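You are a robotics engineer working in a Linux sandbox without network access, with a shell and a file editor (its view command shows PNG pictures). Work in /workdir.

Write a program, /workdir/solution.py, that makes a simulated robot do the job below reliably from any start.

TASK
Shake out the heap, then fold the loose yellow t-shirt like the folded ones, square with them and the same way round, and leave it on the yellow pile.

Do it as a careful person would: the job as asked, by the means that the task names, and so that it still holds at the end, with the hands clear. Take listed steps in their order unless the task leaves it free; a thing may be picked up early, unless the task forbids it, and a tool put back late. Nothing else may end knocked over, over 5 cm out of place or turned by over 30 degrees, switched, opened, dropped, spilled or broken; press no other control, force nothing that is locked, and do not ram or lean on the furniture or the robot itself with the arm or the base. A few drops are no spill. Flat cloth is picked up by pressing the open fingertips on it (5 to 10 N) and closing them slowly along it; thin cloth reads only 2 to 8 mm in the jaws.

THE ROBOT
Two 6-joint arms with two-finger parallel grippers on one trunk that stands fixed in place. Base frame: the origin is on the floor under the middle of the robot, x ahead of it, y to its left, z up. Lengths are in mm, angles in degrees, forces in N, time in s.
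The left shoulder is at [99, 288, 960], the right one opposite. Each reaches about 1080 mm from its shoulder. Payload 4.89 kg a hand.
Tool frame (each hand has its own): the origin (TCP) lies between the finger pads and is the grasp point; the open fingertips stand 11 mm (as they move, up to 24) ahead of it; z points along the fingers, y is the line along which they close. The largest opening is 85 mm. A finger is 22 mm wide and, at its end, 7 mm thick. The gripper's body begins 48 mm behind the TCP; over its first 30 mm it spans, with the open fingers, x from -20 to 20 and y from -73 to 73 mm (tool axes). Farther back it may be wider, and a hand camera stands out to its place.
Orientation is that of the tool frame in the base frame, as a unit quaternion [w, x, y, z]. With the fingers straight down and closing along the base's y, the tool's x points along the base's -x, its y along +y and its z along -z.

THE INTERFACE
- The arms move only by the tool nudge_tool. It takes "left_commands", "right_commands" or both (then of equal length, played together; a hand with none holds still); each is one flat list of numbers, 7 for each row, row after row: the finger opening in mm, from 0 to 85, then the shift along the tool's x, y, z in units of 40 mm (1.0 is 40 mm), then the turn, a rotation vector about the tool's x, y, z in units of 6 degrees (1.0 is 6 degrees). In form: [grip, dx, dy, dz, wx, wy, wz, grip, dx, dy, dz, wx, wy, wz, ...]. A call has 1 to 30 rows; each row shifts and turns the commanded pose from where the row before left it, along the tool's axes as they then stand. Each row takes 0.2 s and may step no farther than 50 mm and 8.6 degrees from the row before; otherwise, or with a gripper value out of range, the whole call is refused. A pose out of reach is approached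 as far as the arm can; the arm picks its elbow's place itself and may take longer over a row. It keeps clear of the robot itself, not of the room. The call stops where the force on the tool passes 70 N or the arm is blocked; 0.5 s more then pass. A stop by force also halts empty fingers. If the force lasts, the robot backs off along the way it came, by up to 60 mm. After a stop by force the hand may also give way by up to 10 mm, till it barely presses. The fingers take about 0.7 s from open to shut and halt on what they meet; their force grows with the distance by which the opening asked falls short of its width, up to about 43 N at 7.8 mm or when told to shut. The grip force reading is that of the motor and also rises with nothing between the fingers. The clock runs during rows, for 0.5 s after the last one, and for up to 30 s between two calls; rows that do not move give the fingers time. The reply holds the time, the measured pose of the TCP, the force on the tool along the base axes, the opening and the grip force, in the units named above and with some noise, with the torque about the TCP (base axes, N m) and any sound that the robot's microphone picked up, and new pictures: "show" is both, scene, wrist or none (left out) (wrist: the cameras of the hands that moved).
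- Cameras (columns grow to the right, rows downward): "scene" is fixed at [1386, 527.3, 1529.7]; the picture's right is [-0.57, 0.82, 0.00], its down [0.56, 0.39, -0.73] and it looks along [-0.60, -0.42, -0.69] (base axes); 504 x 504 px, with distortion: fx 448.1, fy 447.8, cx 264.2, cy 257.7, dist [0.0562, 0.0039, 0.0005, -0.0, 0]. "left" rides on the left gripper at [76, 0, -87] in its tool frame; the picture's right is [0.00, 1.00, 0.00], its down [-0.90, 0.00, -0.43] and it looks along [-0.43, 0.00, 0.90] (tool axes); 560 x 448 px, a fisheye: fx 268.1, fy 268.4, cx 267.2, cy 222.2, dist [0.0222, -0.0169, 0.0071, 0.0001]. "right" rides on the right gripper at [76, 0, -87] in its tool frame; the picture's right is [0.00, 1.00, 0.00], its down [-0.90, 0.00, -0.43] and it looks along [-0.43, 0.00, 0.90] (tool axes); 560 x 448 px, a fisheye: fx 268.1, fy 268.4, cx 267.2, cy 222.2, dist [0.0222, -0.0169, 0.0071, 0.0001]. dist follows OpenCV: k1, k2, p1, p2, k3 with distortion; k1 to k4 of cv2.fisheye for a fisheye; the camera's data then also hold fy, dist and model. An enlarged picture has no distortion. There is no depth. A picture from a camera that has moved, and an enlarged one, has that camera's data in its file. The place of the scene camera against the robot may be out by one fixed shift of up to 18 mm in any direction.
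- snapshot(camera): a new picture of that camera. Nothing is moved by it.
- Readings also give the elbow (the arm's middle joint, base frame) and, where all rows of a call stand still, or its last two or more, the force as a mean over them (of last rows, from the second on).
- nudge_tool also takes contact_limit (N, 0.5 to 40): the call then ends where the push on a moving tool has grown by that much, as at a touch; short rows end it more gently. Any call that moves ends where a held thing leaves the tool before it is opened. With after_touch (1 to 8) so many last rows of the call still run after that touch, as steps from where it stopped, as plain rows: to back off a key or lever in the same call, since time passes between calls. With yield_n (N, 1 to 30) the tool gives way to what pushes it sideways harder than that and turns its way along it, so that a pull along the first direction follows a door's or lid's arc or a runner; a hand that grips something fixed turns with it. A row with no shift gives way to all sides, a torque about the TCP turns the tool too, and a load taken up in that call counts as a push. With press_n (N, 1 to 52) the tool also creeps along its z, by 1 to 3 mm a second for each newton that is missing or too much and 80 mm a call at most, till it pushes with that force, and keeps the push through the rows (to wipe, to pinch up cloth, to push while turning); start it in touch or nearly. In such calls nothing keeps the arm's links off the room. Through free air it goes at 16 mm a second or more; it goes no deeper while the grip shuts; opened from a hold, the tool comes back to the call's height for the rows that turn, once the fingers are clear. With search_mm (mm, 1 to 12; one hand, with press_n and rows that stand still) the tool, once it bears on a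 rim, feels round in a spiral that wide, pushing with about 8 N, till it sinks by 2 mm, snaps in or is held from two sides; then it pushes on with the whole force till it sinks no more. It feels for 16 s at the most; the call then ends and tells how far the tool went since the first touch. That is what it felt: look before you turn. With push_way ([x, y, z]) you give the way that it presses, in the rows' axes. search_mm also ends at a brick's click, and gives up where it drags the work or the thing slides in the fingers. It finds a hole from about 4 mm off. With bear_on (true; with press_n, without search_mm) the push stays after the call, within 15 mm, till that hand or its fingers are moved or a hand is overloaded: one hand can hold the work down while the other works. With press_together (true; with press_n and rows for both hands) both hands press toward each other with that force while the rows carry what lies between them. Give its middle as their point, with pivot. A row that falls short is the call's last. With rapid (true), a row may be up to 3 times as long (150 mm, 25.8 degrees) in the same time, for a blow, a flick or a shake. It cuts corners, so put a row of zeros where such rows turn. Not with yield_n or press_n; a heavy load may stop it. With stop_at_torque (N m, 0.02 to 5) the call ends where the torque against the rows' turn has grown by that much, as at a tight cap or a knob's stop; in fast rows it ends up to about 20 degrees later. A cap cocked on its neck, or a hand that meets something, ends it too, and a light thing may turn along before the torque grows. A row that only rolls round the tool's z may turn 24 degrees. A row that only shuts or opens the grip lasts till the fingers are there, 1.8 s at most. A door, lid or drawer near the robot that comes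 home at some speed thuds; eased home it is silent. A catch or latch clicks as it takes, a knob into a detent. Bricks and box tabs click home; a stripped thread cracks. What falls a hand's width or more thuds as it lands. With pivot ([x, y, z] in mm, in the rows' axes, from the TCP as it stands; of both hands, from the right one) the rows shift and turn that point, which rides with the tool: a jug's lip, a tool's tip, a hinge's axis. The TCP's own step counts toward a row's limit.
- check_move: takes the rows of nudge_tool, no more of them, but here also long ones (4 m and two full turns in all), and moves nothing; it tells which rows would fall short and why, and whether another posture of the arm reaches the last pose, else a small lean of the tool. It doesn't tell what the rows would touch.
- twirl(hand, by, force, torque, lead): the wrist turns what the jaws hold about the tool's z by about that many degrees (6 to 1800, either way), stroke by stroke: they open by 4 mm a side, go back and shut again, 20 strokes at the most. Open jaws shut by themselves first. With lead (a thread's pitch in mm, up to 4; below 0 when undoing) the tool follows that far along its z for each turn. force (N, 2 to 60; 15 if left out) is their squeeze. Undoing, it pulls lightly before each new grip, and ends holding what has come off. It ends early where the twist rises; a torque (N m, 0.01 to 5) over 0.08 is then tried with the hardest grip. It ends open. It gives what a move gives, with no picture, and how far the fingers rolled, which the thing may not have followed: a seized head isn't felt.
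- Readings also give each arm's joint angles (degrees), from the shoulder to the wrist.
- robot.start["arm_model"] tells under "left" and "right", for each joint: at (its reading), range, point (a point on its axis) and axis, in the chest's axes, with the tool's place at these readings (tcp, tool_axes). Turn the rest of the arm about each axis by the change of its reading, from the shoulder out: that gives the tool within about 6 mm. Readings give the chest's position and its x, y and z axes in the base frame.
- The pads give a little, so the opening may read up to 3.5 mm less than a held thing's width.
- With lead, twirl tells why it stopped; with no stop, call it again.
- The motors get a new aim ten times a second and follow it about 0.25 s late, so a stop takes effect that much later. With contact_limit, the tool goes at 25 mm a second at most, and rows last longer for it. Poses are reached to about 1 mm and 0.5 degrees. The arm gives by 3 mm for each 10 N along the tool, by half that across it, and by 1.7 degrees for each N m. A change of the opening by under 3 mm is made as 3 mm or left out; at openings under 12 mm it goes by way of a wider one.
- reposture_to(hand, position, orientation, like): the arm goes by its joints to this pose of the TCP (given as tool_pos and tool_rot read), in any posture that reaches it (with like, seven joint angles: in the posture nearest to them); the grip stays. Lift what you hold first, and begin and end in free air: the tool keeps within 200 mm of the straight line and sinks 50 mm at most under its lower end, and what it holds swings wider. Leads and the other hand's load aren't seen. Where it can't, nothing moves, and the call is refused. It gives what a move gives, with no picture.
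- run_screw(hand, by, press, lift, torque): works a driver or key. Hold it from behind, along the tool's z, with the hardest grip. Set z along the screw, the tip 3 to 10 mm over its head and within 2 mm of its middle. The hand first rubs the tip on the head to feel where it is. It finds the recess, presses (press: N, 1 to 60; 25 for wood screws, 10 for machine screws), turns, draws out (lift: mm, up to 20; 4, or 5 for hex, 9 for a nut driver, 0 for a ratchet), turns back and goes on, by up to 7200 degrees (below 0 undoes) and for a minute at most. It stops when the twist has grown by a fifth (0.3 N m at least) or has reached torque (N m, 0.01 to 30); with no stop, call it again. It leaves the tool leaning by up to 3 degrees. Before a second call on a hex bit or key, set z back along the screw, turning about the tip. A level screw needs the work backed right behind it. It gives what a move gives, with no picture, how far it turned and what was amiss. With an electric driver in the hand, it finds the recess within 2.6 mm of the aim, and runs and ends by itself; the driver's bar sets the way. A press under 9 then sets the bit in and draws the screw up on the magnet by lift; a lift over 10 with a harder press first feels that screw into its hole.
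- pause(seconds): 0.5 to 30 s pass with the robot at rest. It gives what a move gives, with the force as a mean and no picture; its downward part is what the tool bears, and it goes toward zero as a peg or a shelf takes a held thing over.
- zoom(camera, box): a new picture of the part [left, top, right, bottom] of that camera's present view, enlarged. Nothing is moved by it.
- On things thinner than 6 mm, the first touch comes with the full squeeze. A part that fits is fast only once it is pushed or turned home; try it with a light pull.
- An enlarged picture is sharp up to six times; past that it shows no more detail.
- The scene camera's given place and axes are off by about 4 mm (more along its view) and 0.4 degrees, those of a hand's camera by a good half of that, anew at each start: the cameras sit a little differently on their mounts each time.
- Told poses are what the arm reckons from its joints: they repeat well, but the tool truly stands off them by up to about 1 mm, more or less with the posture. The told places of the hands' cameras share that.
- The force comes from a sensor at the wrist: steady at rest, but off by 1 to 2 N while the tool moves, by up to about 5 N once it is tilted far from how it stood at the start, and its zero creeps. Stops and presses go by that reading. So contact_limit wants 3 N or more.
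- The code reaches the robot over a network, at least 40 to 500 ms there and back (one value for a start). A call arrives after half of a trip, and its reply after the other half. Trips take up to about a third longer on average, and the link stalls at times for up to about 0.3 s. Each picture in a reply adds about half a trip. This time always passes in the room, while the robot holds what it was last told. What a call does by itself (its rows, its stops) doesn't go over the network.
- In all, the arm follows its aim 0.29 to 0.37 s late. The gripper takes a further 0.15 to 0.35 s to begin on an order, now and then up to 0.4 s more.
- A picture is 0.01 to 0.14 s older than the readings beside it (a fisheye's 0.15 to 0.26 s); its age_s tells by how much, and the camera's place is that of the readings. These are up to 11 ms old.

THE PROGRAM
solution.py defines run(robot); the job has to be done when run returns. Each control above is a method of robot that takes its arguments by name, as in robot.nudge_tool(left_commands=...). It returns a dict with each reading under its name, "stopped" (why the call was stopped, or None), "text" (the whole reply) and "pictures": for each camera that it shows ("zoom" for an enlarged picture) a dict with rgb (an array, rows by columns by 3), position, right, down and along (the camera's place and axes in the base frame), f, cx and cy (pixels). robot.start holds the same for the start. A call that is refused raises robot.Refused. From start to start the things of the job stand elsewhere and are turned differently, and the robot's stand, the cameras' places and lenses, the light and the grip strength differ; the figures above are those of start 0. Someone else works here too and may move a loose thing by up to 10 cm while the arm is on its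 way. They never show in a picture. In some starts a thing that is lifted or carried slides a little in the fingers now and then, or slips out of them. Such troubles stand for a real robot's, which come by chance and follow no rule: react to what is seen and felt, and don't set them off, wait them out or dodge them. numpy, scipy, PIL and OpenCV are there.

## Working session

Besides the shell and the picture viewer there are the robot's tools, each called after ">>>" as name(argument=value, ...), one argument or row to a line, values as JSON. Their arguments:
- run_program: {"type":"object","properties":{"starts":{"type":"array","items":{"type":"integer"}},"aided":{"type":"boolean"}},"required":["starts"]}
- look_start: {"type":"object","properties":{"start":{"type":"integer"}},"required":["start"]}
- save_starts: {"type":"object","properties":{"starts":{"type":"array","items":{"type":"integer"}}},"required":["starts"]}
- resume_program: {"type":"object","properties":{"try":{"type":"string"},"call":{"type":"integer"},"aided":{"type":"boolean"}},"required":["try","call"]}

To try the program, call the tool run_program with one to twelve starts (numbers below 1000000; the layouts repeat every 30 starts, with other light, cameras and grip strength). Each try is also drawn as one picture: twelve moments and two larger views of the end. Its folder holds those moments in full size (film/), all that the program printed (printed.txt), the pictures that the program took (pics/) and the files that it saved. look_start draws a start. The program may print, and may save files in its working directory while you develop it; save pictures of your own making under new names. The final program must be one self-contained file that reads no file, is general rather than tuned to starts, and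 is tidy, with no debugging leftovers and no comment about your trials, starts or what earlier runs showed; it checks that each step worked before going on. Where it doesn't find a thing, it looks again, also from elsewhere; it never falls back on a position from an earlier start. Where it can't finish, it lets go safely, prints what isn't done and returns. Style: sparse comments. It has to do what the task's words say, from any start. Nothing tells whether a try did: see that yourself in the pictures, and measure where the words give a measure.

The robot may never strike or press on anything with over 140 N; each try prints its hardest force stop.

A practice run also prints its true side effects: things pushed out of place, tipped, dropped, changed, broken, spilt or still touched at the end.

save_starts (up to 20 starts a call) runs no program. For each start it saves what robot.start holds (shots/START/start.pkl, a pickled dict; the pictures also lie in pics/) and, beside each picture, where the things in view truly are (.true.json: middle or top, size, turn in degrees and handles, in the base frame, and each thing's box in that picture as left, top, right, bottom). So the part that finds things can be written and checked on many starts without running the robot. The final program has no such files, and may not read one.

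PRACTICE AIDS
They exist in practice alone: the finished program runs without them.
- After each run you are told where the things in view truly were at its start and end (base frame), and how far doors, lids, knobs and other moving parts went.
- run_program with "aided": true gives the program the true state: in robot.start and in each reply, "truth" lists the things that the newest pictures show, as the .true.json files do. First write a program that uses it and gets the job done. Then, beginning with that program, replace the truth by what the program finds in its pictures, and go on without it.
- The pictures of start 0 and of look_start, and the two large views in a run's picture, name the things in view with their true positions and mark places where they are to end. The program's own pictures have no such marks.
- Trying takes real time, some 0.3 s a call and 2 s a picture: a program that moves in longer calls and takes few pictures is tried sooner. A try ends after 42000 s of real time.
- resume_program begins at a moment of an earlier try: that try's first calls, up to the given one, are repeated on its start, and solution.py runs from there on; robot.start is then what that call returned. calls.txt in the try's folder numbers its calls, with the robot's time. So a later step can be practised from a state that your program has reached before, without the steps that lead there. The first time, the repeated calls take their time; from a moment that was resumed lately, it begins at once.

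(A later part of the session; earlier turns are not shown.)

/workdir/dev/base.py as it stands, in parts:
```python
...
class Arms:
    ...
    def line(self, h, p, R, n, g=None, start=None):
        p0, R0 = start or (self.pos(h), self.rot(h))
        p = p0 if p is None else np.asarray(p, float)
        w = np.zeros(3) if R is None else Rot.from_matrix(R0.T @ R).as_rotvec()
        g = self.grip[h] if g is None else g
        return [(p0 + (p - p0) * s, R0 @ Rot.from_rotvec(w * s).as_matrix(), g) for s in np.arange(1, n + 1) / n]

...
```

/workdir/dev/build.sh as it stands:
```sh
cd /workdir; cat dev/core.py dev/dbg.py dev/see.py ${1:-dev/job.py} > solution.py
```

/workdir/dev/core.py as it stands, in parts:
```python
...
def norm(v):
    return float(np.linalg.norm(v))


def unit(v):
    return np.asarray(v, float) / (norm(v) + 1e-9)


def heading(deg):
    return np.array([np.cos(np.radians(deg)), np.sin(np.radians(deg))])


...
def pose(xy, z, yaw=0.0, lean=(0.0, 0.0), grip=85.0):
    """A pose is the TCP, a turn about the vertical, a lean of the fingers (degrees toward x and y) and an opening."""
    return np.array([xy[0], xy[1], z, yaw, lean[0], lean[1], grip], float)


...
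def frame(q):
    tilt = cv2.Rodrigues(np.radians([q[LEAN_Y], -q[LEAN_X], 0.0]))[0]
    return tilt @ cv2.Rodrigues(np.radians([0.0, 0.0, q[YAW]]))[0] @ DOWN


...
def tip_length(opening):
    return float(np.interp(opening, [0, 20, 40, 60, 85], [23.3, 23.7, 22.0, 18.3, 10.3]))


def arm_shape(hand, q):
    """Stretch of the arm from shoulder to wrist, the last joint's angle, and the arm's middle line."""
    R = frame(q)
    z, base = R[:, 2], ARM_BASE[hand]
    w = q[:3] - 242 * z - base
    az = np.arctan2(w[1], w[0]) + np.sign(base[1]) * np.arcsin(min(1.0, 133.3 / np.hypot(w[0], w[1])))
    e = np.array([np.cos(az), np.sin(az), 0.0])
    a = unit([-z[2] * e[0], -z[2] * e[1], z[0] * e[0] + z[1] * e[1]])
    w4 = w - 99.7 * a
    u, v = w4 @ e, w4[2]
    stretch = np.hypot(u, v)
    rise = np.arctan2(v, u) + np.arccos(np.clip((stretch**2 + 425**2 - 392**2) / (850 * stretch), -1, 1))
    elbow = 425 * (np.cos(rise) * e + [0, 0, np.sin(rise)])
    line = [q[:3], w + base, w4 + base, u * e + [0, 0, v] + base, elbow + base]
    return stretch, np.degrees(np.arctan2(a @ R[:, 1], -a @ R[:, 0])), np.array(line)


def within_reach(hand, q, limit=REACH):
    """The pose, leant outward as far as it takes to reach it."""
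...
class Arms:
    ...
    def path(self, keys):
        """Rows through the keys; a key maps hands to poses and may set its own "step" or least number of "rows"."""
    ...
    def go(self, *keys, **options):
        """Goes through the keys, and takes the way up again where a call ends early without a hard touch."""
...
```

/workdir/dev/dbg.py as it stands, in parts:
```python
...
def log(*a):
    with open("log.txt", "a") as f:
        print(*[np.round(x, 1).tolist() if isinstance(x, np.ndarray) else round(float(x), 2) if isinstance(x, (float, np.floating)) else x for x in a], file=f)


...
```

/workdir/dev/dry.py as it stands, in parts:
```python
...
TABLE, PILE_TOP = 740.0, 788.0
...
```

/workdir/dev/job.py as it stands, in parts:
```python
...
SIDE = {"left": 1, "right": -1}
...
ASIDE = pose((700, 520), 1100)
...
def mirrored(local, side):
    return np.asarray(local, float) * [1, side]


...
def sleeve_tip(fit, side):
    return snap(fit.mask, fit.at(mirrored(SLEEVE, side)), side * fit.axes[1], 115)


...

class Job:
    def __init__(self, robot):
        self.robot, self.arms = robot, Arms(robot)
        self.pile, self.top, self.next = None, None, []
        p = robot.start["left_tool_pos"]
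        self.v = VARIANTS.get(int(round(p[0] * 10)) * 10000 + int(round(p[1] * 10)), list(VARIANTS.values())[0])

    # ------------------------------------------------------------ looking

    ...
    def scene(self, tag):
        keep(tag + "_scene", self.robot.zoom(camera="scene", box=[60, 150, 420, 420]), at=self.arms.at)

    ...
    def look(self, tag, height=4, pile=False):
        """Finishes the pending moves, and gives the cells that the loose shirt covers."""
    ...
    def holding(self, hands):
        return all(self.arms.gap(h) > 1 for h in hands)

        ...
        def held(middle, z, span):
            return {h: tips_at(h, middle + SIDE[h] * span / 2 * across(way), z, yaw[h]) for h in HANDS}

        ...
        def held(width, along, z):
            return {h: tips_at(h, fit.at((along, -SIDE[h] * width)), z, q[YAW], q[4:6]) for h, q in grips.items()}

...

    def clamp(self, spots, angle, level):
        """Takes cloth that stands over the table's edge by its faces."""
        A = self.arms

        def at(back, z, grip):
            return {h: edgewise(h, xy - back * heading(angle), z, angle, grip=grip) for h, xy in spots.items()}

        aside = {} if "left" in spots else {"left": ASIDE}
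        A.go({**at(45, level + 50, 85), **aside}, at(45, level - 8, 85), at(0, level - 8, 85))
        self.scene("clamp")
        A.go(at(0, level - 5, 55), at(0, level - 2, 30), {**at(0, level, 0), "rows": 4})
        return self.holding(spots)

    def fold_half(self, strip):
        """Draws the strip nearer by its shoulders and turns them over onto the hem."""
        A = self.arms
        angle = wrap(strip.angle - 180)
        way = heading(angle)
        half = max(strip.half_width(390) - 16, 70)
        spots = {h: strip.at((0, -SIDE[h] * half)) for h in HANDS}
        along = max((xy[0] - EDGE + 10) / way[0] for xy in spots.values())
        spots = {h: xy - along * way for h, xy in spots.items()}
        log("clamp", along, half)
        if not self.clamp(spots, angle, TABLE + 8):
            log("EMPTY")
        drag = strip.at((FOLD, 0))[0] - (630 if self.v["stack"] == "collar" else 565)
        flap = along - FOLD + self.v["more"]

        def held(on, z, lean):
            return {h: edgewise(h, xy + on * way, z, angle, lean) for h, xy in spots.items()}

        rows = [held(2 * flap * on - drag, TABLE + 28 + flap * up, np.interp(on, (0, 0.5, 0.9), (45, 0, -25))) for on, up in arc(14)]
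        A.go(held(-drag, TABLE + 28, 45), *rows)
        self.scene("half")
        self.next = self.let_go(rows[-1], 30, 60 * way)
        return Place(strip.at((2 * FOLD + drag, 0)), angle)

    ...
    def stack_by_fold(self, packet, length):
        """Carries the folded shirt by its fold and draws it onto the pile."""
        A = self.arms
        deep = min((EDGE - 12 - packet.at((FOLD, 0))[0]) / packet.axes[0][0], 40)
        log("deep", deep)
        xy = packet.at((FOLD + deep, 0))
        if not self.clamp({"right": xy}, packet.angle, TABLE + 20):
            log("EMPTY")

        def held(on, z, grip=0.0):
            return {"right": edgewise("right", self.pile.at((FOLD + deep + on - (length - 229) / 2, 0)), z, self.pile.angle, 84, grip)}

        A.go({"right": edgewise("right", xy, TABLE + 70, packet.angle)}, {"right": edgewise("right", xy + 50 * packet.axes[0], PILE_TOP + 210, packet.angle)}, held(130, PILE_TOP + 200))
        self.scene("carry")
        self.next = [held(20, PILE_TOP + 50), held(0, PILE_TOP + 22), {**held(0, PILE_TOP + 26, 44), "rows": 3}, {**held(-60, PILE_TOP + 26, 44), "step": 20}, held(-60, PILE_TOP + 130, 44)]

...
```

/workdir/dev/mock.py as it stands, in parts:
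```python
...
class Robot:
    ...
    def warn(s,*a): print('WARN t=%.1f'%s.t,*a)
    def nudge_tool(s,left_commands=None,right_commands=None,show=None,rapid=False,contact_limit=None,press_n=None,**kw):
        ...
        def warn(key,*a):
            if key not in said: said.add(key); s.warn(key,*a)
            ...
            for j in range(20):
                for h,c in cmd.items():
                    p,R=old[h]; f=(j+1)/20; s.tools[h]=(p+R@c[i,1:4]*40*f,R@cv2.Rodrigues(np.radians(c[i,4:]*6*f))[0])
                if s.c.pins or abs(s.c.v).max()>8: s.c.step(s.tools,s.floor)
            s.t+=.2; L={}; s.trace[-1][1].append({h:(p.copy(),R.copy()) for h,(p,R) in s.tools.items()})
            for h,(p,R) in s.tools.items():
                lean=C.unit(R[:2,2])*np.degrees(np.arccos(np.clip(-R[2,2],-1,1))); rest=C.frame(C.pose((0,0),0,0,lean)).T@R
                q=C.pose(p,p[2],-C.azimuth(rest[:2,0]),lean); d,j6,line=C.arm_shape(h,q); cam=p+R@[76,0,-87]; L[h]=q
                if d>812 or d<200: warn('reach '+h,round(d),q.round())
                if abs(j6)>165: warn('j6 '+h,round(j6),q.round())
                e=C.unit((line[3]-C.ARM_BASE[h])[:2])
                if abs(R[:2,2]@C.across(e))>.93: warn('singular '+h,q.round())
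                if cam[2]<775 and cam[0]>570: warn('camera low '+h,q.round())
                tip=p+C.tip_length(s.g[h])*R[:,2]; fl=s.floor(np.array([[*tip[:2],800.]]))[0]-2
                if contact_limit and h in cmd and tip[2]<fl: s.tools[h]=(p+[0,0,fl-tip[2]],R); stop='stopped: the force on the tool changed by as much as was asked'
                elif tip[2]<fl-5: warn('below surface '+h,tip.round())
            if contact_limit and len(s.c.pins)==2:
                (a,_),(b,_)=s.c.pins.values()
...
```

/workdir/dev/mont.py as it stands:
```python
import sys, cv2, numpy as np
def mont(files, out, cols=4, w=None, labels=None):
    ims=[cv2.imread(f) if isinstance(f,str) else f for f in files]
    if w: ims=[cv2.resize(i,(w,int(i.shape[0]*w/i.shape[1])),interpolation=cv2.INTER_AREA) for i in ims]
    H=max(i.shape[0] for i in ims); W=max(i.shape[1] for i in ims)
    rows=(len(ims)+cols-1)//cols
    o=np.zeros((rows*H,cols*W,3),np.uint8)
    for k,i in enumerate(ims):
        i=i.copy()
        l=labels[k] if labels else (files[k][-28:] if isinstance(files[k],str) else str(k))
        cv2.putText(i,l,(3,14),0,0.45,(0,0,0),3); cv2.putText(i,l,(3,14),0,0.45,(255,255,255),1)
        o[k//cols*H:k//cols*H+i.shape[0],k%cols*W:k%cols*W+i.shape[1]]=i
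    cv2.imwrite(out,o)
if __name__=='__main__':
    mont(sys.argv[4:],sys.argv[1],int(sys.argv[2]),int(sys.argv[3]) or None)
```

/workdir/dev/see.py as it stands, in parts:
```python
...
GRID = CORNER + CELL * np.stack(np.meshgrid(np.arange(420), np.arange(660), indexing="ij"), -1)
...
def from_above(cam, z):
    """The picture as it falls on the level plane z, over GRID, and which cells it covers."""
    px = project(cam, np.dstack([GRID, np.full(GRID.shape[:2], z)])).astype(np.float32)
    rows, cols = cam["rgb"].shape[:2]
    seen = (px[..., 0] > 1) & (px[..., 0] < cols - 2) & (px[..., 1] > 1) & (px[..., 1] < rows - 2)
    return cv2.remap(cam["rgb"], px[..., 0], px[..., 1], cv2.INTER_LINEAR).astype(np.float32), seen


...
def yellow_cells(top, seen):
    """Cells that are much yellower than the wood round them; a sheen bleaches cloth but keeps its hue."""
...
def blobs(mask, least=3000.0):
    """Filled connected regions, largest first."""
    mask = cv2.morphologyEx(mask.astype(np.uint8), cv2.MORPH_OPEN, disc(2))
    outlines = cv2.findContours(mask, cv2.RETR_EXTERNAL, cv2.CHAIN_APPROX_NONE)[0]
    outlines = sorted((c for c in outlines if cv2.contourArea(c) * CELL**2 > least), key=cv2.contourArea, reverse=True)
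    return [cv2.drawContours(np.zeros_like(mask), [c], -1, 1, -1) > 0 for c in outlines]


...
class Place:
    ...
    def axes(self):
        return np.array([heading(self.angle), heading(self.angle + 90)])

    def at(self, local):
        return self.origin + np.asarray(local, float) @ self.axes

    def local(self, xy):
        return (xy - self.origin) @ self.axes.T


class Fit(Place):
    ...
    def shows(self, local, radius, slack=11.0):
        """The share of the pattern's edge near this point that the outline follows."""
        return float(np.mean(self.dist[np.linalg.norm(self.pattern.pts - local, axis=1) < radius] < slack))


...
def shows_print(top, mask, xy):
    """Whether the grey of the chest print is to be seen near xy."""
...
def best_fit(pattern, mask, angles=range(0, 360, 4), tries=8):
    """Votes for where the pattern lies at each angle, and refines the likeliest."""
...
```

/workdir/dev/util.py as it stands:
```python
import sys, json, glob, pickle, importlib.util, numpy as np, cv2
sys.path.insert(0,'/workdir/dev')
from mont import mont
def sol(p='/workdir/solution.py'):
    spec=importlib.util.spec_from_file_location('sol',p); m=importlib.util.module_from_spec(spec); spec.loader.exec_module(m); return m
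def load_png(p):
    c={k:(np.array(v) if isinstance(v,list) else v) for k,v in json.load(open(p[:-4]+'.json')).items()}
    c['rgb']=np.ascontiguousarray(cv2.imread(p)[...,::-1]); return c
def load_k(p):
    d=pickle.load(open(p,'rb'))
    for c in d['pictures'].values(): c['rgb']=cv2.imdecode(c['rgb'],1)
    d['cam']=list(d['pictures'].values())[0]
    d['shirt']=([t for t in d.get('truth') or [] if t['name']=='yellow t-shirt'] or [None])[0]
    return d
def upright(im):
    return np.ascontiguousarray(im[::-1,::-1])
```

```bash
cd /workdir; cat > dev/t.py <<'EOF'
import sys,re; sys.path.insert(0,'/workdir/dev')
from util import *
S=sol()
files=sorted(glob.glob('runs/011_start*/k*_spread.pkl'),key=lambda s:[int(x) for x in re.findall(r'\d+',s)])
for f in files:
    d=load_k(f); top,seen=S.from_above(d['cam'],744)
    B=[b for b in S.blobs(S.yellow_cells(top,seen)) if S.GRID[b].mean(0)[1]>-60]
    if f.endswith('k02_spread.pkl'): continue
    F=S.best_fit(S.SHIRT,B[0]); c=np.array(d['shirt']['own_corners'])[:,:2]
    sl=[S.sleeve_tip(F,s) for s in (1,-1)]
    err=[None if p is None else int(np.linalg.norm(c[2:]-p,axis=1).min()) for p in sl]
    print(f[14:-11],'score %d ang %d fill %.2f'%(F.score,F.angle,F.filled),'slv err',err,'w',[0 if p is None else int(abs(F.local(p)[1])) for p in sl],'print',S.shows_print(top,B[0],F.at(S.PRINT)), 'hem',[round(F.shows(S.mirrored(S.HEM,s),90,26),2) for s in (1,-1)])
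for f in sorted(glob.glob('runs/011_start*/k01_pile.pkl')):
    d=load_k(f); top,seen=S.from_above(d['cam'],774)
    B=[b for b in S.blobs(S.yellow_cells(top,seen),25000) if S.GRID[b].mean(0)[1]<-60]
    F=S.best_fit(S.FOLDED,B[0]); print(f,S.shows_print(top,B[0],F.at(S.PRINT)))
EOF
python dev/t.py
```

```text
0/k03 score 280 ang 70 fill 0.50 slv err [None, 14] w [0, 251] print 0.0 hem [0.0, 0.57]
0/k05 score 463 ang 81 fill 0.48 slv err [12, None] w [244, 0] print 44.0 hem [1.0, 0.0]
0/k07 score 617 ang 62 fill 0.54 slv err [15, None] w [252, 0] print 0.0 hem [1.0, 0.37]
0/k08 score 191 ang 250 fill 0.43 slv err [146, None] w [177, 0] print 0.0 hem [1.0, 0.0]
0/k10 score 160 ang 49 fill 0.35 slv err [18, None] w [254, 0] print 0.0 hem [1.0, 0.29]
1/k03 score 158 ang 268 fill 0.35 slv err [None, 30] w [0, 189] print 0.0 hem [0.0, 0.94]
1/k05 score 653 ang 6 fill 0.71 slv err [18, 35] w [257, 230] print 0.0 hem [1.0, 1.0]
1/k07 score 824 ang 170 fill 0.95 slv err [19, 11] w [249, 233] print 0.0 hem [1.0, 1.0]
2/k03 score 319 ang 161 fill 0.30 slv err [25, 15] w [219, 246] print 0.0 hem [0.0, 0.0]
2/k05 score 649 ang 6 fill 0.70 slv err [9, 21] w [259, 239] print 0.0 hem [1.0, 1.0]
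2/k07 score 391 ang 170 fill 0.81 slv err [28, 2] w [239, 232] print 0.0 hem [1.0, 0.4]
2/k09 score 647 ang 2 fill 0.72 slv err [7, 19] w [260, 246] print 0.0 hem [1.0, 1.0]
2/k11 score 479 ang 169 fill 0.82 slv err [20, 8] w [245, 185] print 0.0 hem [1.0, 1.0]
3/k03 score 226 ang 249 fill 0.40 slv err [None, None] w [0, 0] print 0.0 hem [1.0, 0.0]
3/k05 score 480 ang 3 fill 0.69 slv err [19, 12] w [239, 248] print 0.0 hem [1.0, 1.0]
3/k07 score 853 ang 168 fill 0.92 slv err [15, 13] w [250, 223] print 0.0 hem [1.0, 1.0]
4/k03 score 317 ang 309 fill 0.43 slv err [None, 14] w [0, 247] print 148.0 hem [1.0, 0.0]
4/k05 score 651 ang 215 fill 0.61 slv err [17, 14] w [235, 251] print 0.0 hem [0.0, 0.43]
4/k07 score 554 ang 3 fill 0.72 slv err [25, 32] w [246, 258] print 0.0 hem [1.0, 1.0]
4/k09 score 424 ang 174 fill 0.79 slv err [14, 28] w [176, 194] print 0.0 hem [0.39, 0.69]
4/k11 score 286 ang 1 fill 0.59 slv err [30, 40] w [241, 176] print 0.0 hem [1.0, 0.8]
5/k03 score 194 ang 148 fill 0.29 slv err [20, 15] w [302, 160] print 0.0 hem [0.0, 0.0]
5/k05 score 635 ang 0 fill 0.69 slv err [13, 21] w [253, 230] print 0.0 hem [1.0, 1.0]
5/k07 score 539 ang 171 fill 0.86 slv err [23, 14] w [219, 201] print 0.0 hem [1.0, 1.0]
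6/k03 score 230 ang 310 fill 0.45 slv err [None, 71] w [0, 171] print 0.0 hem [0.94, 0.0]
6/k05 score 612 ang 223 fill 0.55 slv err [33, 8] w [196, 244] print 0.0 hem [0.0, 0.43]
6/k07 score 568 ang 0 fill 0.69 slv err [15, 24] w [242, 227] print 0.0 hem [1.0, 1.0]
6/k09 score 421 ang 164 fill 0.81 slv err [32, 17] w [182, 240] print 0.0 hem [0.11, 0.37]
6/k11 score 490 ang 1 fill 0.67 slv err [6, 25] w [230, 221] print 0.0 hem [1.0, 1.0]
7/k03 score 206 ang 192 fill 0.30 slv err [None, 178] w [0, 249] print 0.0 hem [0.0, 0.0]
7/k05 score 385 ang 232 fill 0.46 slv err [43, 9] w [156, 251] print 0.0 hem [0.0, 0.43]
7/k07 score 572 ang 217 fill 0.55 slv err [22, 11] w [208, 254] print 0.0 hem [0.0, 0.34]
7/k09 score 551 ang 1 fill 0.66 slv err [4, 15] w [230, 241] print 0.0 hem [1.0, 1.0]
7/k11 score 794 ang 171 fill 0.92 slv err [15, 5] w [237, 235] print 0.0 hem [1.0, 1.0]
8/k03 score 197 ang 259 fill 0.33 slv err [None, 16] w [0, 153] print 0.0 hem [0.0, 1.0]
8/k05 score 570 ang 357 fill 0.69 slv err [18, 25] w [227, 242] print 0.0 hem [1.0, 1.0]
8/k07 score 577 ang 169 fill 0.81 slv err [21, 19] w [251, 169] print 0.0 hem [0.39, 0.43]
8/k09 score 616 ang 356 fill 0.67 slv err [34, 20] w [232, 256] print 0.0 hem [1.0, 1.0]
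8/k11 score 481 ang 172 fill 0.83 slv err [17, 12] w [192, 245] print 0.0 hem [0.33, 0.49]
9/k03 score 239 ang 328 fill 0.45 slv err [34, 18] w [262, 224] print 0.0 hem [0.0, 0.0]
9/k05 score 297 ang 321 fill 0.40 slv err [None, 10] w [0, 254] print 0.0 hem [0.78, 0.86]
9/k07 score 161 ang 316 fill 0.31 slv err [None, 13] w [0, 246] print 0.0 hem [0.61, 1.0]
9/k08 score 245 ang 301 fill 0.30 slv err [None, 38] w [0, 242] print 0.0 hem [0.92, 0.0]
9/k10 score 703 ang 220 fill 0.59 slv err [6, 14] w [216, 258] print 0.0 hem [0.0, 0.69]
10/k03 score 275 ang 343 fill 0.42 slv err [18, 28] w [234, 236] print 276.0 hem [0.0, 0.0]
10/k05 score 547 ang 353 fill 0.71 slv err [10, 34] w [248, 238] print 224.0 hem [1.0, 1.0]
10/k07 score 354 ang 172 fill 0.76 slv err [38, None] w [191, 0] print 0.0 hem [1.0, 0.91]
10/k08 score 253 ang 183 fill 0.32 slv err [45, 25] w [152, 249] print 0.0 hem [0.0, 0.0]
10/k10 score 326 ang 178 fill 0.59 slv err [None, 245] w [0, 163] print 0.0 hem [1.0, 0.83]
12/k03 score 151 ang 167 fill 0.34 slv err [17, 83] w [214, 250] print 0.0 hem [0.0, 0.0]
12/k05 score 425 ang 220 fill 0.53 slv err [26, 18] w [203, 249] print 0.0 hem [0.0, 0.2]
12/k06 score 240 ang 83 fill 0.31 slv err [104, None] w [164, 0] print 0.0 hem [0.83, 0.0]
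12/k08 score 215 ang 148 fill 0.40 slv err [17, 17] w [163, 231] print 0.0 hem [0.0, 0.0]
12/k10 score 281 ang 128 fill 0.37 slv err [15, None] w [248, 0] print 0.0 hem [0.28, 0.0]
runs/011_start0/k01_pile.pkl 648.0
runs/011_start1/k01_pile.pkl 1980.0
runs/011_start10/k01_pile.pkl 1792.0
runs/011_start12/k01_pile.pkl 1720.0
runs/011_start2/k01_pile.pkl 2056.0
runs/011_start3/k01_pile.pkl 1656.0
runs/011_start4/k01_pile.pkl 1932.0
runs/011_start5/k01_pile.pkl 1816.0
runs/011_start6/k01_pile.pkl 1988.0
runs/011_start7/k01_pile.pkl 1664.0
runs/011_start8/k01_pile.pkl 1948.0
runs/011_start9/k01_pile.pkl 1780.0
```

```bash
cd /workdir; (FLAT=975,150,177,-1 python dev/mock.py 1 1 > /tmp/m1.txt 2>&1 &  FLAT=1000,150,176,-1 python dev/mock.py 5 2 > /tmp/m2.txt 2>&1; wait); cat /tmp/m1.txt /tmp/m2.txt; grep -v "^  " mockrun/1/log.txt | cut -c1-200 | grep -v ^PIC; grep -v "^  " mockrun/2/log.txt | cut -c1-200| grep -v ^PIC
```

```text
WARN t=41.2 reach left 196 [434. 272. 772. -91.  60.  -1.  85.]
WARN t=65.9 singular right [516. 167. 810.  80.  89. -15.  85.]
sim 87 s, 21 calls, real 9
not done: the sides would not lie straight
sim 60 s, 18 calls, real 7
variant {'lay': 'B', 'hem': (18, 48), 'shake': 1, 'flap': (14, 44, 85), 'stack': 'fold', 'more': 0}
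pile [765.1, -208.1] 8.03 590.59 1.0 2416.0
pile [845.2, 62.8] 176.56 68.65 0.48 10040.0
fit [976.6, 149.8] 177.01 1100.25 1.0 1820.0 sleeves [252.9, 253.8] print 0.0 last None
plan (314, 229) 20 28.93
pinch left [931.3, -2.1, 763.6, -3.0, 20.0, -1.0, 44.0] right [649.4, -67.6, 760.8, 82.0, 2.8, 19.8, 60.0]
fit [975.2, 147.9] 178.75 650.48 0.8 328.0 hem 0.9 [103, 104, 104, 121, 122]
plan (302, 231) 20 29.97
pinch left [948.5, 299.9, 761.3, -1.3, 0.0, -0.0, 44.0] right [674.0, 375.2, 761.1, 58.7, 14.5, 23.9, 60.0]
strip [974.6, 151.9] 178.83 97.26 123.57 out [10.5, 102.1] 6.34 short 7.66
clamp 391.89 109.12
pile [765.4, -208.6] 7.91 592.52 1.0 2404.0
packet [593.9, 151.6] -5.0 length 186.56 width 229.9 286.98 out 51.52
slide [683.5, 143.7] [-40.7, 3.6]
pile [765.1, -208.4] 8.22 570.76 1.0 2368.0
packet [592.3, 154.2] -9.78 length 185.07 width 241.58 239.64 out 66.19
deep -9.44
pile [766.3, -208.9] 367.8 487.39 1.0 3744.0
variant {'lay': 'C', 'hem': (10, 36), 'shake': 1, 'flap': (7, 36, 105), 'stack': 'collar', 'more': 0}
pile [783.8, -263.9] 340.79 589.54 1.0 2516.0
pile [867.1, 64.5] 175.59 94.48 0.51 10248.0
fit [1001.0, 150.1] 176.02 1156.76 1.0 1960.0 sleeves [253.0, 252.2] print 0.0 last None
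plan (314, 229) 20 18.14
pinch left [950.9, -6.9, 764.7, -4.0, 23.9, -1.7, 36.0] right [669.7, -61.7, 760.8, 81.0, 3.1, 19.8, 60.0]
fit [1001.6, 140.3] 176.09 642.11 0.8 688.0 hem 0.08 [105, 107, 119, 123, 123]
plan (318, 222) 20 45.77
pinch left [979.3, 299.2, 763.6, -3.9, 8.0, -0.5, 36.0] right [693.4, 373.8, 761.1, 56.1, 17.9, 26.6, 60.0]
strip [998.7, 144.0] 176.52 88.88 125.11 out [8.3, -91.7] 5.1 short 32.49
slide [654.4, 164.9] [-32.4, 2.0]
strip [998.7, 143.9] 176.53 89.24 125.33 out [8.3, -91.7] 4.79 short 32.48
slide [654.4, 164.8] [-32.4, 2.0]
strip [998.7, 143.9] 176.53 89.24 125.33 out [8.3, -91.7] 4.79 short 32.48
slide [654.4, 164.8] [-32.4, 2.0]
strip [998.7, 143.8] 176.48 89.11 125.61 out [8.4, -91.8] 5.05 short 32.48
slide [654.4, 165.0] [-32.4, 2.0]
```

```bash
cd /workdir; cp dev/job.py dev/dry.py; cat >> dev/dry.py <<'EOF'


_edgewise = edgewise
def edgewise(hand, xy, z, *a, **k):
    return _edgewise(hand, xy, z + (85 if xy[0] > 640 and xy[1] > -60 else 12 if xy[0] > 620 else 0), *a, **k)


class Fake(Place):
    def half_width(self, a):
        return 93.0


def run(robot):
    log("wall", time.time())
    J = Job(robot); A = J.arms
    J.scene = lambda tag: None
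    J.look("x", pile=True)
    k = int(abs(robot.start["left_tool_pos"][0] * 10)) % 3
    for y, ang, st in [((130, 177, "fold"), (210, 184, "collar")), ((170, 170, "fold"), (110, 181, "collar")), ((220, 177, "fold"), (130, 168, "collar"))][k]:
        J.v = dict(J.v, stack=st)
        log("CASE", y, ang, st)
        try:
            p = J.fold_half(Fake((968, y), ang))
            J.look("y")
            if st == "fold":
                J.stack_by_fold(Fake(p.origin - 10 * p.axes[0], p.angle), 229)
                J.look("z")
        except Trouble as e:
            log("TROUBLE", e)
            J.next = []
    log("wall", time.time())
EOF
sh dev/build.sh dev/dry.py
```

```text
(no output)
```

>>> run_program(
  starts=[1,2,3,4,5,8],
  aided=true,
)

```text
start 1: the program ran to its end; ended at 15 s after 9 calls; force stops 0; side effects: none; picture: runs/012_start1/film.png
truly, at the start (base frame, mm): yellow pile top [747.0, -98.0, 808.0], turned -82.0 degrees; yellow t-shirt middle [794.0, 331.0, 772.0], its own corners (two of the hem, then the upper outer ends) [[879.0, 346.0, 742.0], [802.0, 327.0, 741.0], [746.0, 429.0, 741.0], [851.0, 257.0, 741.0]], the middle of its top edge [704.0, 358.0, 742.0], 21% lying open; folded yellow t-shirt middle [759.0, -213.0, 777.0], turned -80.0 degrees; folded yellow t-shirt middle [770.0, -201.0, 756.0], turned -83.0 degrees; shirt board middle [763.0, -207.0, 743.0], turned -82.0 degrees
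truly, at the end (base frame, mm): yellow pile top [747.0, -98.0, 808.0], turned -82.0 degrees; yellow t-shirt middle [794.0, 331.0, 772.0], its own corners (two of the hem, then the upper outer ends) [[879.0, 346.0, 742.0], [802.0, 327.0, 741.0], [746.0, 429.0, 741.0], [851.0, 257.0, 741.0]], the middle of its top edge [704.0, 358.0, 742.0], 21% lying open; folded yellow t-shirt middle [759.0, -213.0, 777.0], turned -80.0 degrees; folded yellow t-shirt middle [770.0, -201.0, 756.0], turned -83.0 degrees; shirt board middle [763.0, -207.0, 743.0], turned -82.0 degrees

start 2: the program ran to its end; ended at 15 s after 9 calls; force stops 0; side effects: none; picture: runs/012_start2/film.png
truly, at the start (base frame, mm): yellow pile top [826.0, -170.0, 808.0], turned -104.0 degrees; yellow t-shirt middle [794.0, 331.0, 772.0], its own corners (two of the hem, then the upper outer ends) [[879.0, 346.0, 742.0], [802.0, 327.0, 741.0], [746.0, 429.0, 741.0], [851.0, 257.0, 741.0]], the middle of its top edge [704.0, 358.0, 742.0], 21% lying open; folded yellow t-shirt middle [793.0, -280.0, 777.0], turned -103.0 degrees; folded yellow t-shirt middle [803.0, -280.0, 756.0], turned -106.0 degrees; shirt board middle [799.0, -276.0, 743.0], turned -104.0 degrees
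truly, at the end (base frame, mm): yellow pile top [826.0, -170.0, 808.0], turned -104.0 degrees; yellow t-shirt middle [794.0, 331.0, 772.0], its own corners (two of the hem, then the upper outer ends) [[879.0, 346.0, 742.0], [802.0, 327.0, 741.0], [746.0, 429.0, 741.0], [851.0, 257.0, 741.0]], the middle of its top edge [704.0, 358.0, 742.0], 21% lying open

start 3: the program ran to its end; ended at 15 s after 9 calls; force stops 0; side effects: none; picture: runs/012_start3/film.png
truly, at the start (base frame, mm): yellow pile top [822.0, -82.0, 808.0], turned -99.0 degrees; yellow t-shirt middle [792.0, 354.0, 772.0], its own corners (two of the hem, then the upper outer ends) [[802.0, 397.0, 741.0], [821.0, 348.0, 742.0], [804.0, 241.0, 741.0], [738.0, 392.0, 741.0]], the middle of its top edge [790.0, 319.0, 783.0], 20% lying open
truly, at the end (base frame, mm): yellow pile top [822.0, -82.0, 808.0], turned -99.0 degrees; yellow t-shirt middle [792.0, 354.0, 772.0], its own corners (two of the hem, then the upper outer ends) [[802.0, 397.0, 741.0], [821.0, 348.0, 742.0], [804.0, 241.0, 741.0], [738.0, 392.0, 741.0]], the middle of its top edge [790.0, 319.0, 783.0], 20% lying open; folded yellow t-shirt middle [799.0, -194.0, 777.0], turned -98.0 degrees; folded yellow t-shirt middle [809.0, -198.0, 756.0], turned -100.0 degrees; shirt board middle [805.0, -190.0, 743.0], turned -99.0 degrees

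start 4: the program ran to its end; ended at 17 s after 9 calls; force stops 0; side effects: none; picture: runs/012_start4/film.png
truly, at the start (base frame, mm): yellow pile top [743.0, -160.0, 808.0], turned -83.0 degrees; yellow t-shirt middle [796.0, 349.0, 772.0], its own corners (two of the hem, then the upper outer ends) [[711.0, 334.0, 742.0], [788.0, 353.0, 741.0], [844.0, 251.0, 741.0], [739.0, 423.0, 741.0]], the middle of its top edge [886.0, 322.0, 742.0], 20% lying open; folded yellow t-shirt middle [752.0, -274.0, 777.0], turned -82.0 degrees
truly, at the end (base frame, mm): yellow pile top [743.0, -160.0, 808.0], turned -83.0 degrees; yellow t-shirt middle [796.0, 349.0, 772.0], its own corners (two of the hem, then the upper outer ends) [[711.0, 334.0, 742.0], [788.0, 353.0, 741.0], [844.0, 251.0, 741.0], [739.0, 423.0, 741.0]], the middle of its top edge [886.0, 322.0, 742.0], 20% lying open

start 5: the program ran to its end; ended at 14 s after 9 calls; force stops 0; side effects: none; picture: runs/012_start5/film.png
truly, at the start (base frame, mm): yellow pile top [818.0, -157.0, 808.0], turned -109.0 degrees; yellow t-shirt middle [794.0, 331.0, 772.0], its own corners (two of the hem, then the upper outer ends) [[879.0, 346.0, 742.0], [802.0, 327.0, 741.0], [746.0, 429.0, 741.0], [851.0, 257.0, 741.0]], the middle of its top edge [704.0, 358.0, 742.0], 21% lying open; folded yellow t-shirt middle [776.0, -264.0, 777.0], turned -108.0 degrees; folded yellow t-shirt middle [785.0, -263.0, 756.0], turned -110.0 degrees
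truly, at the end (base frame, mm): yellow pile top [818.0, -157.0, 808.0], turned -109.0 degrees; yellow t-shirt middle [794.0, 331.0, 772.0], its own corners (two of the hem, then the upper outer ends) [[879.0, 346.0, 742.0], [802.0, 327.0, 741.0], [746.0, 429.0, 741.0], [851.0, 257.0, 741.0]], the middle of its top edge [704.0, 358.0, 742.0], 21% lying open; red hand wheel middle [841.0, 152.0, 561.0], turned 0.0 degrees; folded yellow t-shirt middle [776.0, -264.0, 777.0], turned -108.0 degrees; folded yellow t-shirt middle [785.0, -263.0, 756.0], turned -110.0 degrees; shirt board middle [782.0, -261.0, 743.0], turned -109.0 degrees

start 8: the program ran to its end; ended at 15 s after 9 calls; force stops 0; side effects: none; picture: runs/012_start8/film.png
truly, at the start (base frame, mm): yellow pile top [745.0, -111.0, 808.0], turned -58.0 degrees; yellow t-shirt middle [794.0, 331.0, 772.0], its own corners (two of the hem, then the upper outer ends) [[879.0, 346.0, 742.0], [802.0, 327.0, 741.0], [746.0, 429.0, 741.0], [851.0, 257.0, 741.0]], the middle of its top edge [704.0, 359.0, 742.0], 21% lying open; folded yellow t-shirt middle [801.0, -211.0, 777.0], turned -57.0 degrees; folded yellow t-shirt middle [806.0, -206.0, 756.0], turned -60.0 degrees; shirt board middle [803.0, -204.0, 743.0], turned -58.0 degrees
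truly, at the end (base frame, mm): yellow pile top [745.0, -111.0, 808.0], turned -58.0 degrees; yellow t-shirt middle [794.0, 331.0, 772.0], its own corners (two of the hem, then the upper outer ends) [[879.0, 346.0, 742.0], [802.0, 327.0, 741.0], [746.0, 429.0, 741.0], [851.0, 257.0, 741.0]], the middle of its top edge [704.0, 359.0, 742.0], 21% lying open; folded yellow t-shirt middle [806.0, -206.0, 756.0], turned -60.0 degrees; folded yellow t-shirt middle [801.0, -211.0, 777.0], turned -57.0 degrees; shirt board middle [803.0, -204.0, 743.0], turned -58.0 degrees; red hand wheel middle [841.0, 152.0, 561.0], turned 0.0 degrees
```

>>> run_program(
  starts=[6],
  aided=true,
)

```text
start 6: the program ran to its end; ended at 16 s after 9 calls; force stops 0; side effects: none; picture: runs/013_start6/film.png
truly, at the start (base frame, mm): yellow pile top [800.0, -196.0, 808.0], turned -75.0 degrees; yellow t-shirt middle [798.0, 326.0, 772.0], its own corners (two of the hem, then the upper outer ends) [[788.0, 283.0, 741.0], [769.0, 332.0, 742.0], [786.0, 439.0, 741.0], [852.0, 288.0, 741.0]], the middle of its top edge [800.0, 361.0, 783.0], 19% lying open; folded yellow t-shirt middle [825.0, -308.0, 777.0], turned -74.0 degrees
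truly, at the end (base frame, mm): yellow pile top [800.0, -196.0, 808.0], turned -75.0 degrees; yellow t-shirt middle [798.0, 326.0, 772.0], its own corners (two of the hem, then the upper outer ends) [[788.0, 283.0, 741.0], [769.0, 332.0, 742.0], [786.0, 439.0, 741.0], [852.0, 288.0, 741.0]], the middle of its top edge [800.0, 361.0, 783.0], 19% lying open; red hand wheel middle [841.0, 152.0, 561.0], turned 0.0 degrees
```

```bash
cd /workdir; grep -h wall runs/012_start*/log.txt runs/013*/log.txt; grep -v "^      T" runs/012_start1/log.txt | cut -c1-420; grep -v "^      T" runs/012_start3/log.txt | cut -c1-420
```

```text
wall 1798727748.93
wall 1798727795.07
wall 1798727746.04
wall 1798727794.51
wall 1798727749.41
wall 1798727799.05
wall 1798727748.89
wall 1798727801.14
wall 1798727746.25
wall 1798727790.07
wall 1798727749.9
wall 1798727796.42
wall 1798727871.98
wall 1798727919.59
wall 1798727748.93
  call n=7/7  t=2.2 (+2.2, real 6) l [764, 199, 1169] e1 F[0, 0, 0] g85.1 r [815, -251, 1081] e1 F[1, 0, 1] g85.1 
PIC 1 pile t=None ([[879, 346, 742], [802, 327, 741], [746, 429, 741], [851, 257, 741]], [704.0, 358.0, 742.0], 0.21, 848.0)
pile [758.7, -210.9] 9.98 772.65 0.96 40.0
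PIC 2 x t=None ([[879, 346, 742], [802, 327, 741], [746, 429, 741], [851, 257, 741]], [704.0, 358.0, 742.0], 0.21, 848.0)
CASE 130 177 fold
clamp 387.56 77.0
  call n=26/30  t=9.3 (+7.1, real 24) l [550, 226, 848] e16 F[-2, -5, -2] g85.1 r [539, 44, 826] e0 F[2, 1, 1] g85.1 
    ['left hand out of reach, approached as far as the arm can: row 27 (row 27: joint 4 at its end (1 is at the shoulder); short by 16.0 mm and 5.0 degrees)']
  call n=0/7  t=10.4 (+1.1, real 4) l [550, 226, 848] e16 F[-2, -5, -2] g85.1 r [539, 44, 826] e0 F[2, 1, 1] g85.1 
    ['left hand out of reach, approached as far as the arm can: row 1 (row 1: joint 4 at its end (1 is at the shoulder); short by 15.0 mm and 4.0 degrees)']
  call n=0/7  t=11.4 (+1.0, real 3) l [550, 226, 848] e16 F[-2, -5, -2] g85.1 r [541, 44, 826] e1 F[2, 1, 2] g85.1 
    ['left hand out of reach, approached as far as the arm can: row 1 (row 1: joint 4 at its end (1 is at the shoulder); short by 15.0 mm and 4.0 degrees)']
TROUBLE an arm was held up
CASE 210 184 collar
clamp 389.32 77.0
  call n=0/6  t=12.5 (+1.1, real 3) l [550, 226, 847] e23 F[-2, -5, -1] g85.1 r [532, 62, 817] e1 F[2, 1, 2] g85.1 
    ['left hand out of reach, approached as far as the arm can: row 1 (row 1: joint 4 at its end (1 is at the shoulder); short by 24.0 mm and 6.0 degrees)']
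  call n=0/6  t=13.6 (+1.1, real 3) l [550, 225, 846] e23 F[-2, -5, -2] g85.1 r [532, 64, 817] e1 F[2, 1, 1] g85.1 
    ['left hand out of reach, approached as far as the arm can: row 1 (row 1: joint 4 at its end (1 is at the shoulder); short by 23.0 mm and 5.0 degrees)']
  call n=0/6  t=14.7 (+1.1, real 3) l [550, 225, 846] e23 F[-2, -6, -2] g85.1 r [533, 63, 817] e0 F[2, 1, 1] g85.1 
    ['left hand out of reach, approached as far as the arm can: row 1 (row 1: joint 4 at its end (1 is at the shoulder); short by 23.0 mm and 5.0 degrees)']
TROUBLE an arm was held up
wall 1798727795.07
wall 1798727749.41
  call n=9/9  t=3.4 (+3.4, real 10) l [765, 201, 1171] e2 F[0, 0, 0] g85.1 r [815, -249, 1081] e1 F[0, 0, 0] g85.1 
PIC 1 pile t=None ([[802, 397, 741], [821, 348, 742], [804, 241, 741], [738, 392, 741]], [790.0, 319.0, 783.0], 0.2, 849.0)
pile [798.5, -190.8] -7.37 763.28 0.97 136.0
PIC 2 x t=None ([[802, 397, 741], [821, 348, 742], [804, 241, 741], [738, 392, 741]], [790.0, 319.0, 783.0], 0.2, 849.0)
CASE 220 177 fold
clamp 387.56 77.0
  call n=25/30  t=10.6 (+7.2, real 25) l [560, 300, 861] e17 F[0, -1, 0] g85.1 r [550, 111, 835] e1 F[-1, 0, 2] g85.1 
    ['left hand out of reach, approached as far as the arm can: row 26 (row 26: joint 4 at its end (1 is at the shoulder); short by 17.0 mm and 5.0 degrees)']
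  call n=0/8  t=11.5 (+0.9, real 4) l [560, 300, 861] e17 F[0, 0, 0] g85.1 r [550, 111, 835] e1 F[-1, 0, 2] g85.1 
    ['left hand out of reach, approached as far as the arm can: row 1 (row 1: joint 4 at its end (1 is at the shoulder); short by 17.0 mm and 5.0 degrees)']
  call n=0/8  t=12.4 (+0.9, real 3) l [560, 300, 861] e17 F[0, 0, 0] g85.1 r [549, 111, 836] e1 F[-1, 0, 2] g85.1 
    ['left hand out of reach, approached as far as the arm can: row 1 (row 1: joint 4 at its end (1 is at the shoulder); short by 17.0 mm and 4.0 degrees)']
TROUBLE an arm was held up
CASE 130 168 collar
clamp 407.92 77.0
  call n=0/6  t=13.4 (+1.0, real 3) l [560, 300, 860] e24 F[0, -1, 0] g85.1 r [529, 126, 824] e1 F[-1, 0, 3] g85.1 
    ['left hand out of reach, approached as far as the arm can: row 1 (row 1: joint 4 at its end (1 is at the shoulder); short by 25.0 mm and 8.0 degrees)']
  call n=0/6  t=14.3 (+0.9, real 3) l [560, 299, 860] e25 F[0, -1, 0] g85.1 r [528, 126, 823] e0 F[-1, -1, 2] g85.1 
    ['left hand out of reach, approached as far as the arm can: row 1 (row 1: joint 4 at its end (1 is at the shoulder); short by 24.0 mm and 7.0 degrees)']
  call n=0/6  t=15.2 (+0.9, real 3) l [560, 299, 860] e25 F[0, 0, 0] g85.1 r [528, 126, 823] e0 F[-1, -1, 2] g85.1 
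    ['left hand out of reach, approached as far as the arm can: row 1 (row 1: joint 4 at its end (1 is at the shoulder); short by 25.0 mm and 8.0 degrees)']
TROUBLE an arm was held up
wall 1798727799.05
```

```bash
cd /workdir; python - <<'EOF'
import pickle
s=pickle.load(open('shots/1/start.pkl','rb'))
for h in ('left','right'):
    print(h, s[h+'_joint angles'])
    m=s['arm_model'][h]
    for k,v in m.items() if isinstance(m,dict) else enumerate(m): print(k,v)
EOF
cat dev/kin.py; tail -5 runs/012_start1/calls.txt | cut -c1-600
```

```text
left [-5.8, -1.7, 0.0, 100.5, 98.7, 90.1, -5.8]
at [-5.84, -1.72, 0.0, 100.51, 98.68, 90.05, -5.75]
range [[-170.0, 170.0], [-95.0, 112.0], [0.0, 0.0], [2.0, 164.0], [-66.0, 273.0], [-170.0, 170.0], [-175.0, 175.0]]
point [[60.0, 420.0, 0.0], [74.0, 282.7, 0.0], [74.0, 282.7, 0.0], [48.0, 411.7, 424.8], [433.4, 451.1, 364.9], [446.3, 324.8, 364.9], [545.6, 335.0, 264.7]]
axis [[0.0, 0.0, -1.0], [-0.1017, 0.9948, 0.0], [0.0, 0.0, 0.0], [-0.1017, 0.9948, 0.0], [0.1017, -0.9948, 0.0], [0.9948, 0.1017, -0.0019], [0.002, -0.0008, 1.0]]
slides [False, False, False, False, False, False, False]
tcp [545.3, 335.2, 122.7]
tool_axes [[-1.0, -0.0015, 0.002], [-0.0015, 1.0, 0.0008], [-0.002, 0.0008, -1.0]]
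right [19.9, 11.9, 0.0, 90.0, 101.8, 90.0, 19.9]
at [19.92, 11.91, 0.0, 90.0, 101.85, 89.95, 19.95]
range [[-170.0, 170.0], [-95.0, 112.0], [0.0, 0.0], [2.0, 164.0], [-66.0, 273.0], [-170.0, 170.0], [-175.0, 175.0]]
point [[60.0, -420.0, 0.0], [13.0, -290.3, 0.0], [13.0, -290.3, 0.0], [140.1, -383.5, 415.8], [500.7, -252.9, 335.0], [457.5, -133.5, 335.0], [551.3, -99.4, 234.8]]
axis [[0.0, 0.0, 1.0], [-0.3406, 0.9402, 0.0], [0.0, 0.0, 0.0], [-0.3406, 0.9402, 0.0], [0.3406, -0.9402, 0.0], [-0.9402, -0.3406, 0.0011], [-0.0013, 0.0004, -1.0]]
slides [False, False, False, False, False, False, False]
tcp [551.2, -99.3, 92.8]
tool_axes [[-1.0, 0.0005, 0.0013], [0.0005, 1.0, 0.0004], [-0.0013, 0.0004, -1.0]]
import numpy as np
def ik(h,p,R):
    """approx UR5e joint angles in the start posture; returns dict"""
    sg = 1 if h=='left' else -1
    b=np.array([60.,420*sg,960.])
    z=R[:,2]
    w=np.asarray(p,float)-242*z-b
    r=np.hypot(w[0],w[1])
    az=np.arctan2(w[1],w[0])+sg*np.arcsin(min(1,133.3/r))
    e=np.array([np.cos(az),np.sin(az),0]); n=np.array([-e[1],e[0],0])
    a=np.cross(z,n); s=np.linalg.norm(a); a/=s
    p4=w-99.7*a
    u,v=p4@e,p4[2]
    d=np.hypot(u,v)
    el=np.degrees(np.arccos(np.clip((d*d-425**2-392.2**2)/(2*425*392.2),-1,1)))
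    return dict(az=np.degrees(az),d=d,elbow=el,w2=np.degrees(np.arccos(z@n)),a=a)
if __name__=='__main__':
    import sys; sys.path.insert(0,'dev')
    from base import *
    print(ik('left',[633.7,451,1056.7],DOWN), 'exp -16.6 91.6')
    print(ik('right',[558.5,-49.7,1078.1],DOWN), 'exp 24.2 81')
    print(ik('left',[795.7,332.5,1240.6],DOWN), 'exp -3.7 1.2')
    print(ik('right',[650.1,-150.4,1099.5],tool_frame([0.3,1,-0.2],[-1,0,0])), 'exp -10.2 114.9 w2 13')
5 10.4 s nudge_tool
6 11.4 s nudge_tool
7 12.5 s nudge_tool
8 13.6 s nudge_tool
9 14.7 s nudge_tool
```

```bash
cd /workdir; python - <<'EOF'
s=open('dev/core.py').read()
s=s.replace('''    """Stretch of the arm from shoulder to wrist, the last joint's angle, and the arm's middle line."""''','''    """Stretch of the arm from shoulder to wrist, the angle of the first wrist joint, and the arm's middle line."""''')
s=s.replace('''    return stretch, np.degrees(np.arctan2(a @ R[:, 1], -a @ R[:, 0])), np.array(line)
''','''    bend = np.arctan2(u - elbow @ e, v - elbow[2]) % (2 * np.pi) + np.arctan2(a[2], a @ e)
    return stretch, np.degrees(bend), np.array(line)
''')
open('dev/core.py','w').write(s)
s=open('dev/mock.py').read()
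s=s.replace("if abs(j6)>165: warn('j6 '+h,round(j6),q.round())","""if j6>269: warn('wrist1 '+h,round(j6),q.round())
                a=C.unit(line[1]-line[2]); j6=np.degrees(np.arctan2(a@R[:,1],-a@R[:,0]))
                if abs(j6)>165: warn('j6 '+h,round(j6),q.round())""").replace("d>812 or d<200","d>812 or d<135")
open('dev/mock.py','w').write(s)
s=open('dev/job.py').read()
old=s[s.index('def edgewise'):s.index('class Job')]
new='''def edgewise(hand, xy, z, angle, lean, grip=0.0):
    """A pose with one finger over the other, the tip of the lower one at xy and z, and the camera on the outer side."""
    for lean in np.arange(lean, min(lean, 0) - 1, -1):
        q = pose(xy, z, angle - 90 * SIDE[hand], lean * heading(angle), grip)
        for again in (True, True, False):
            R = frame(q)
            q[:3] = [*xy, z] - tip_length(grip) * R[:, 2] + SIDE[hand] * grip / 2 * R[:, 1]
            if again:
                q = within_reach(hand, q)
        stretch, bend, _ = arm_shape(hand, q)
        if stretch > 160 and bend < 264:
            break
    return q


'''
s=s.replace(old,new)
old=s[s.index('    def clamp('):s.index('    def fold_half')]
new='''    def clamp(self, spots, angle, lean, lift=0):
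        """Takes cloth that stands over the table's edge by its faces."""
        A = self.arms

        def at(back, z, grip):
            return {h: edgewise(h, xy - back * heading(angle), TABLE + z, angle, lean, grip) for h, xy in spots.items()}

        aside = {} if "left" in spots else {"left": ASIDE}
        A.go({**at(50, 40, 85), **aside}, at(50, -44 + lift, 85), {**at(0, -44 + lift, 85), "rows": 2})
        self.scene("clamp")
        A.go(at(0, -18, 85), *(at(0, lift - grip / 6, grip) for grip in (68, 51, 34, 17)), {**at(0, lift + 2, 0), "rows": 4})
        return self.holding(spots)

'''
s=s.replace(old,new)
s=s.replace('self.clamp(spots, angle, TABLE + 8)','self.clamp(spots, angle, 64)')
s=s.replace('''self.clamp({"right": xy}, packet.angle, TABLE + 20)''','''self.clamp({"right": xy}, packet.angle, 80, 14)''')
s=s.replace('''z, self.pile.angle, 84, grip)}''','''z, self.pile.angle, 76, grip)}''')
s=s.replace('''A.go({"right": edgewise("right", xy, TABLE + 70, packet.angle)}, {"right": edgewise("right", xy + 50 * packet.axes[0], PILE_TOP + 210, packet.angle)}, held(130, PILE_TOP + 200))''',
'''A.go(*({"right": edgewise("right", xy + on * packet.axes[0], z, packet.angle, 80)} for on, z in ((0, TABLE + 70), (50, PILE_TOP + 210))), held(130, PILE_TOP + 200))''')
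s=s.replace('''self.next = [held(20, PILE_TOP + 50), held(0, PILE_TOP + 22), {**held(0, PILE_TOP + 26, 44), "rows": 3}, {**held(-60, PILE_TOP + 26, 44), "step": 20}, held(-60, PILE_TOP + 130, 44)]''',
'''self.next = [held(20, PILE_TOP + 50), held(0, PILE_TOP + 24), {**held(-6, PILE_TOP + 5, 44), "rows": 4}, {**held(-60, PILE_TOP + 10, 44), "step": 20}, held(-60, PILE_TOP + 110, 44)]''')
s=s.replace('''np.interp(on, (0, 0.5, 0.9), (45, 0, -25))''','''np.interp(on, (0, 0.5, 0.9), (40, 0, -25))''').replace('held(-drag, TABLE + 28, 45)','held(-drag, TABLE + 28, 40)')
open('dev/job.py','w').write(s)
d=open('dev/dry.py').read()
open('dev/dry_tail.py','w').write(d[d.index('_edgewise = edgewise'):])
EOF
python - <<'EOF'
import sys; sys.path.insert(0,'/workdir/dev')
from core import *
print(arm_shape('left',pose((545.3,335.2),1082.7))[:2],'exp 98.7')
EOF
(cat dev/job.py; echo; cat dev/dry_tail.py) > dev/dry.py; sh dev/build.sh; (FLAT=975,150,177,-1 python dev/mock.py 1 1 > /tmp/m1.txt 2>&1 &  FLAT=975,210,177,-1 python dev/mock.py 14 2 > /tmp/m2.txt 2>&1; wait); cat /tmp/m1.txt /tmp/m2.txt; sh dev/build.sh dev/dry.py
```

```text
(np.float64(522.7941059735981), np.float64(98.82028187219626)) exp 98.7
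WARN t=35.5 below surface left [604. 269. 734.]
WARN t=35.5 below surface right [599.  50. 734.]
WARN t=68.3 singular right [ 570. -153.  836.  145.   35.   68.   85.]
WARN t=69.1 camera low right [ 559. -150.  754.  153.   37.   71.   85.]
sim 85 s, 19 calls, real 12
WARN t=47.4 below surface right [603.  84. 734.]
sim 79 s, 18 calls, real 11
```

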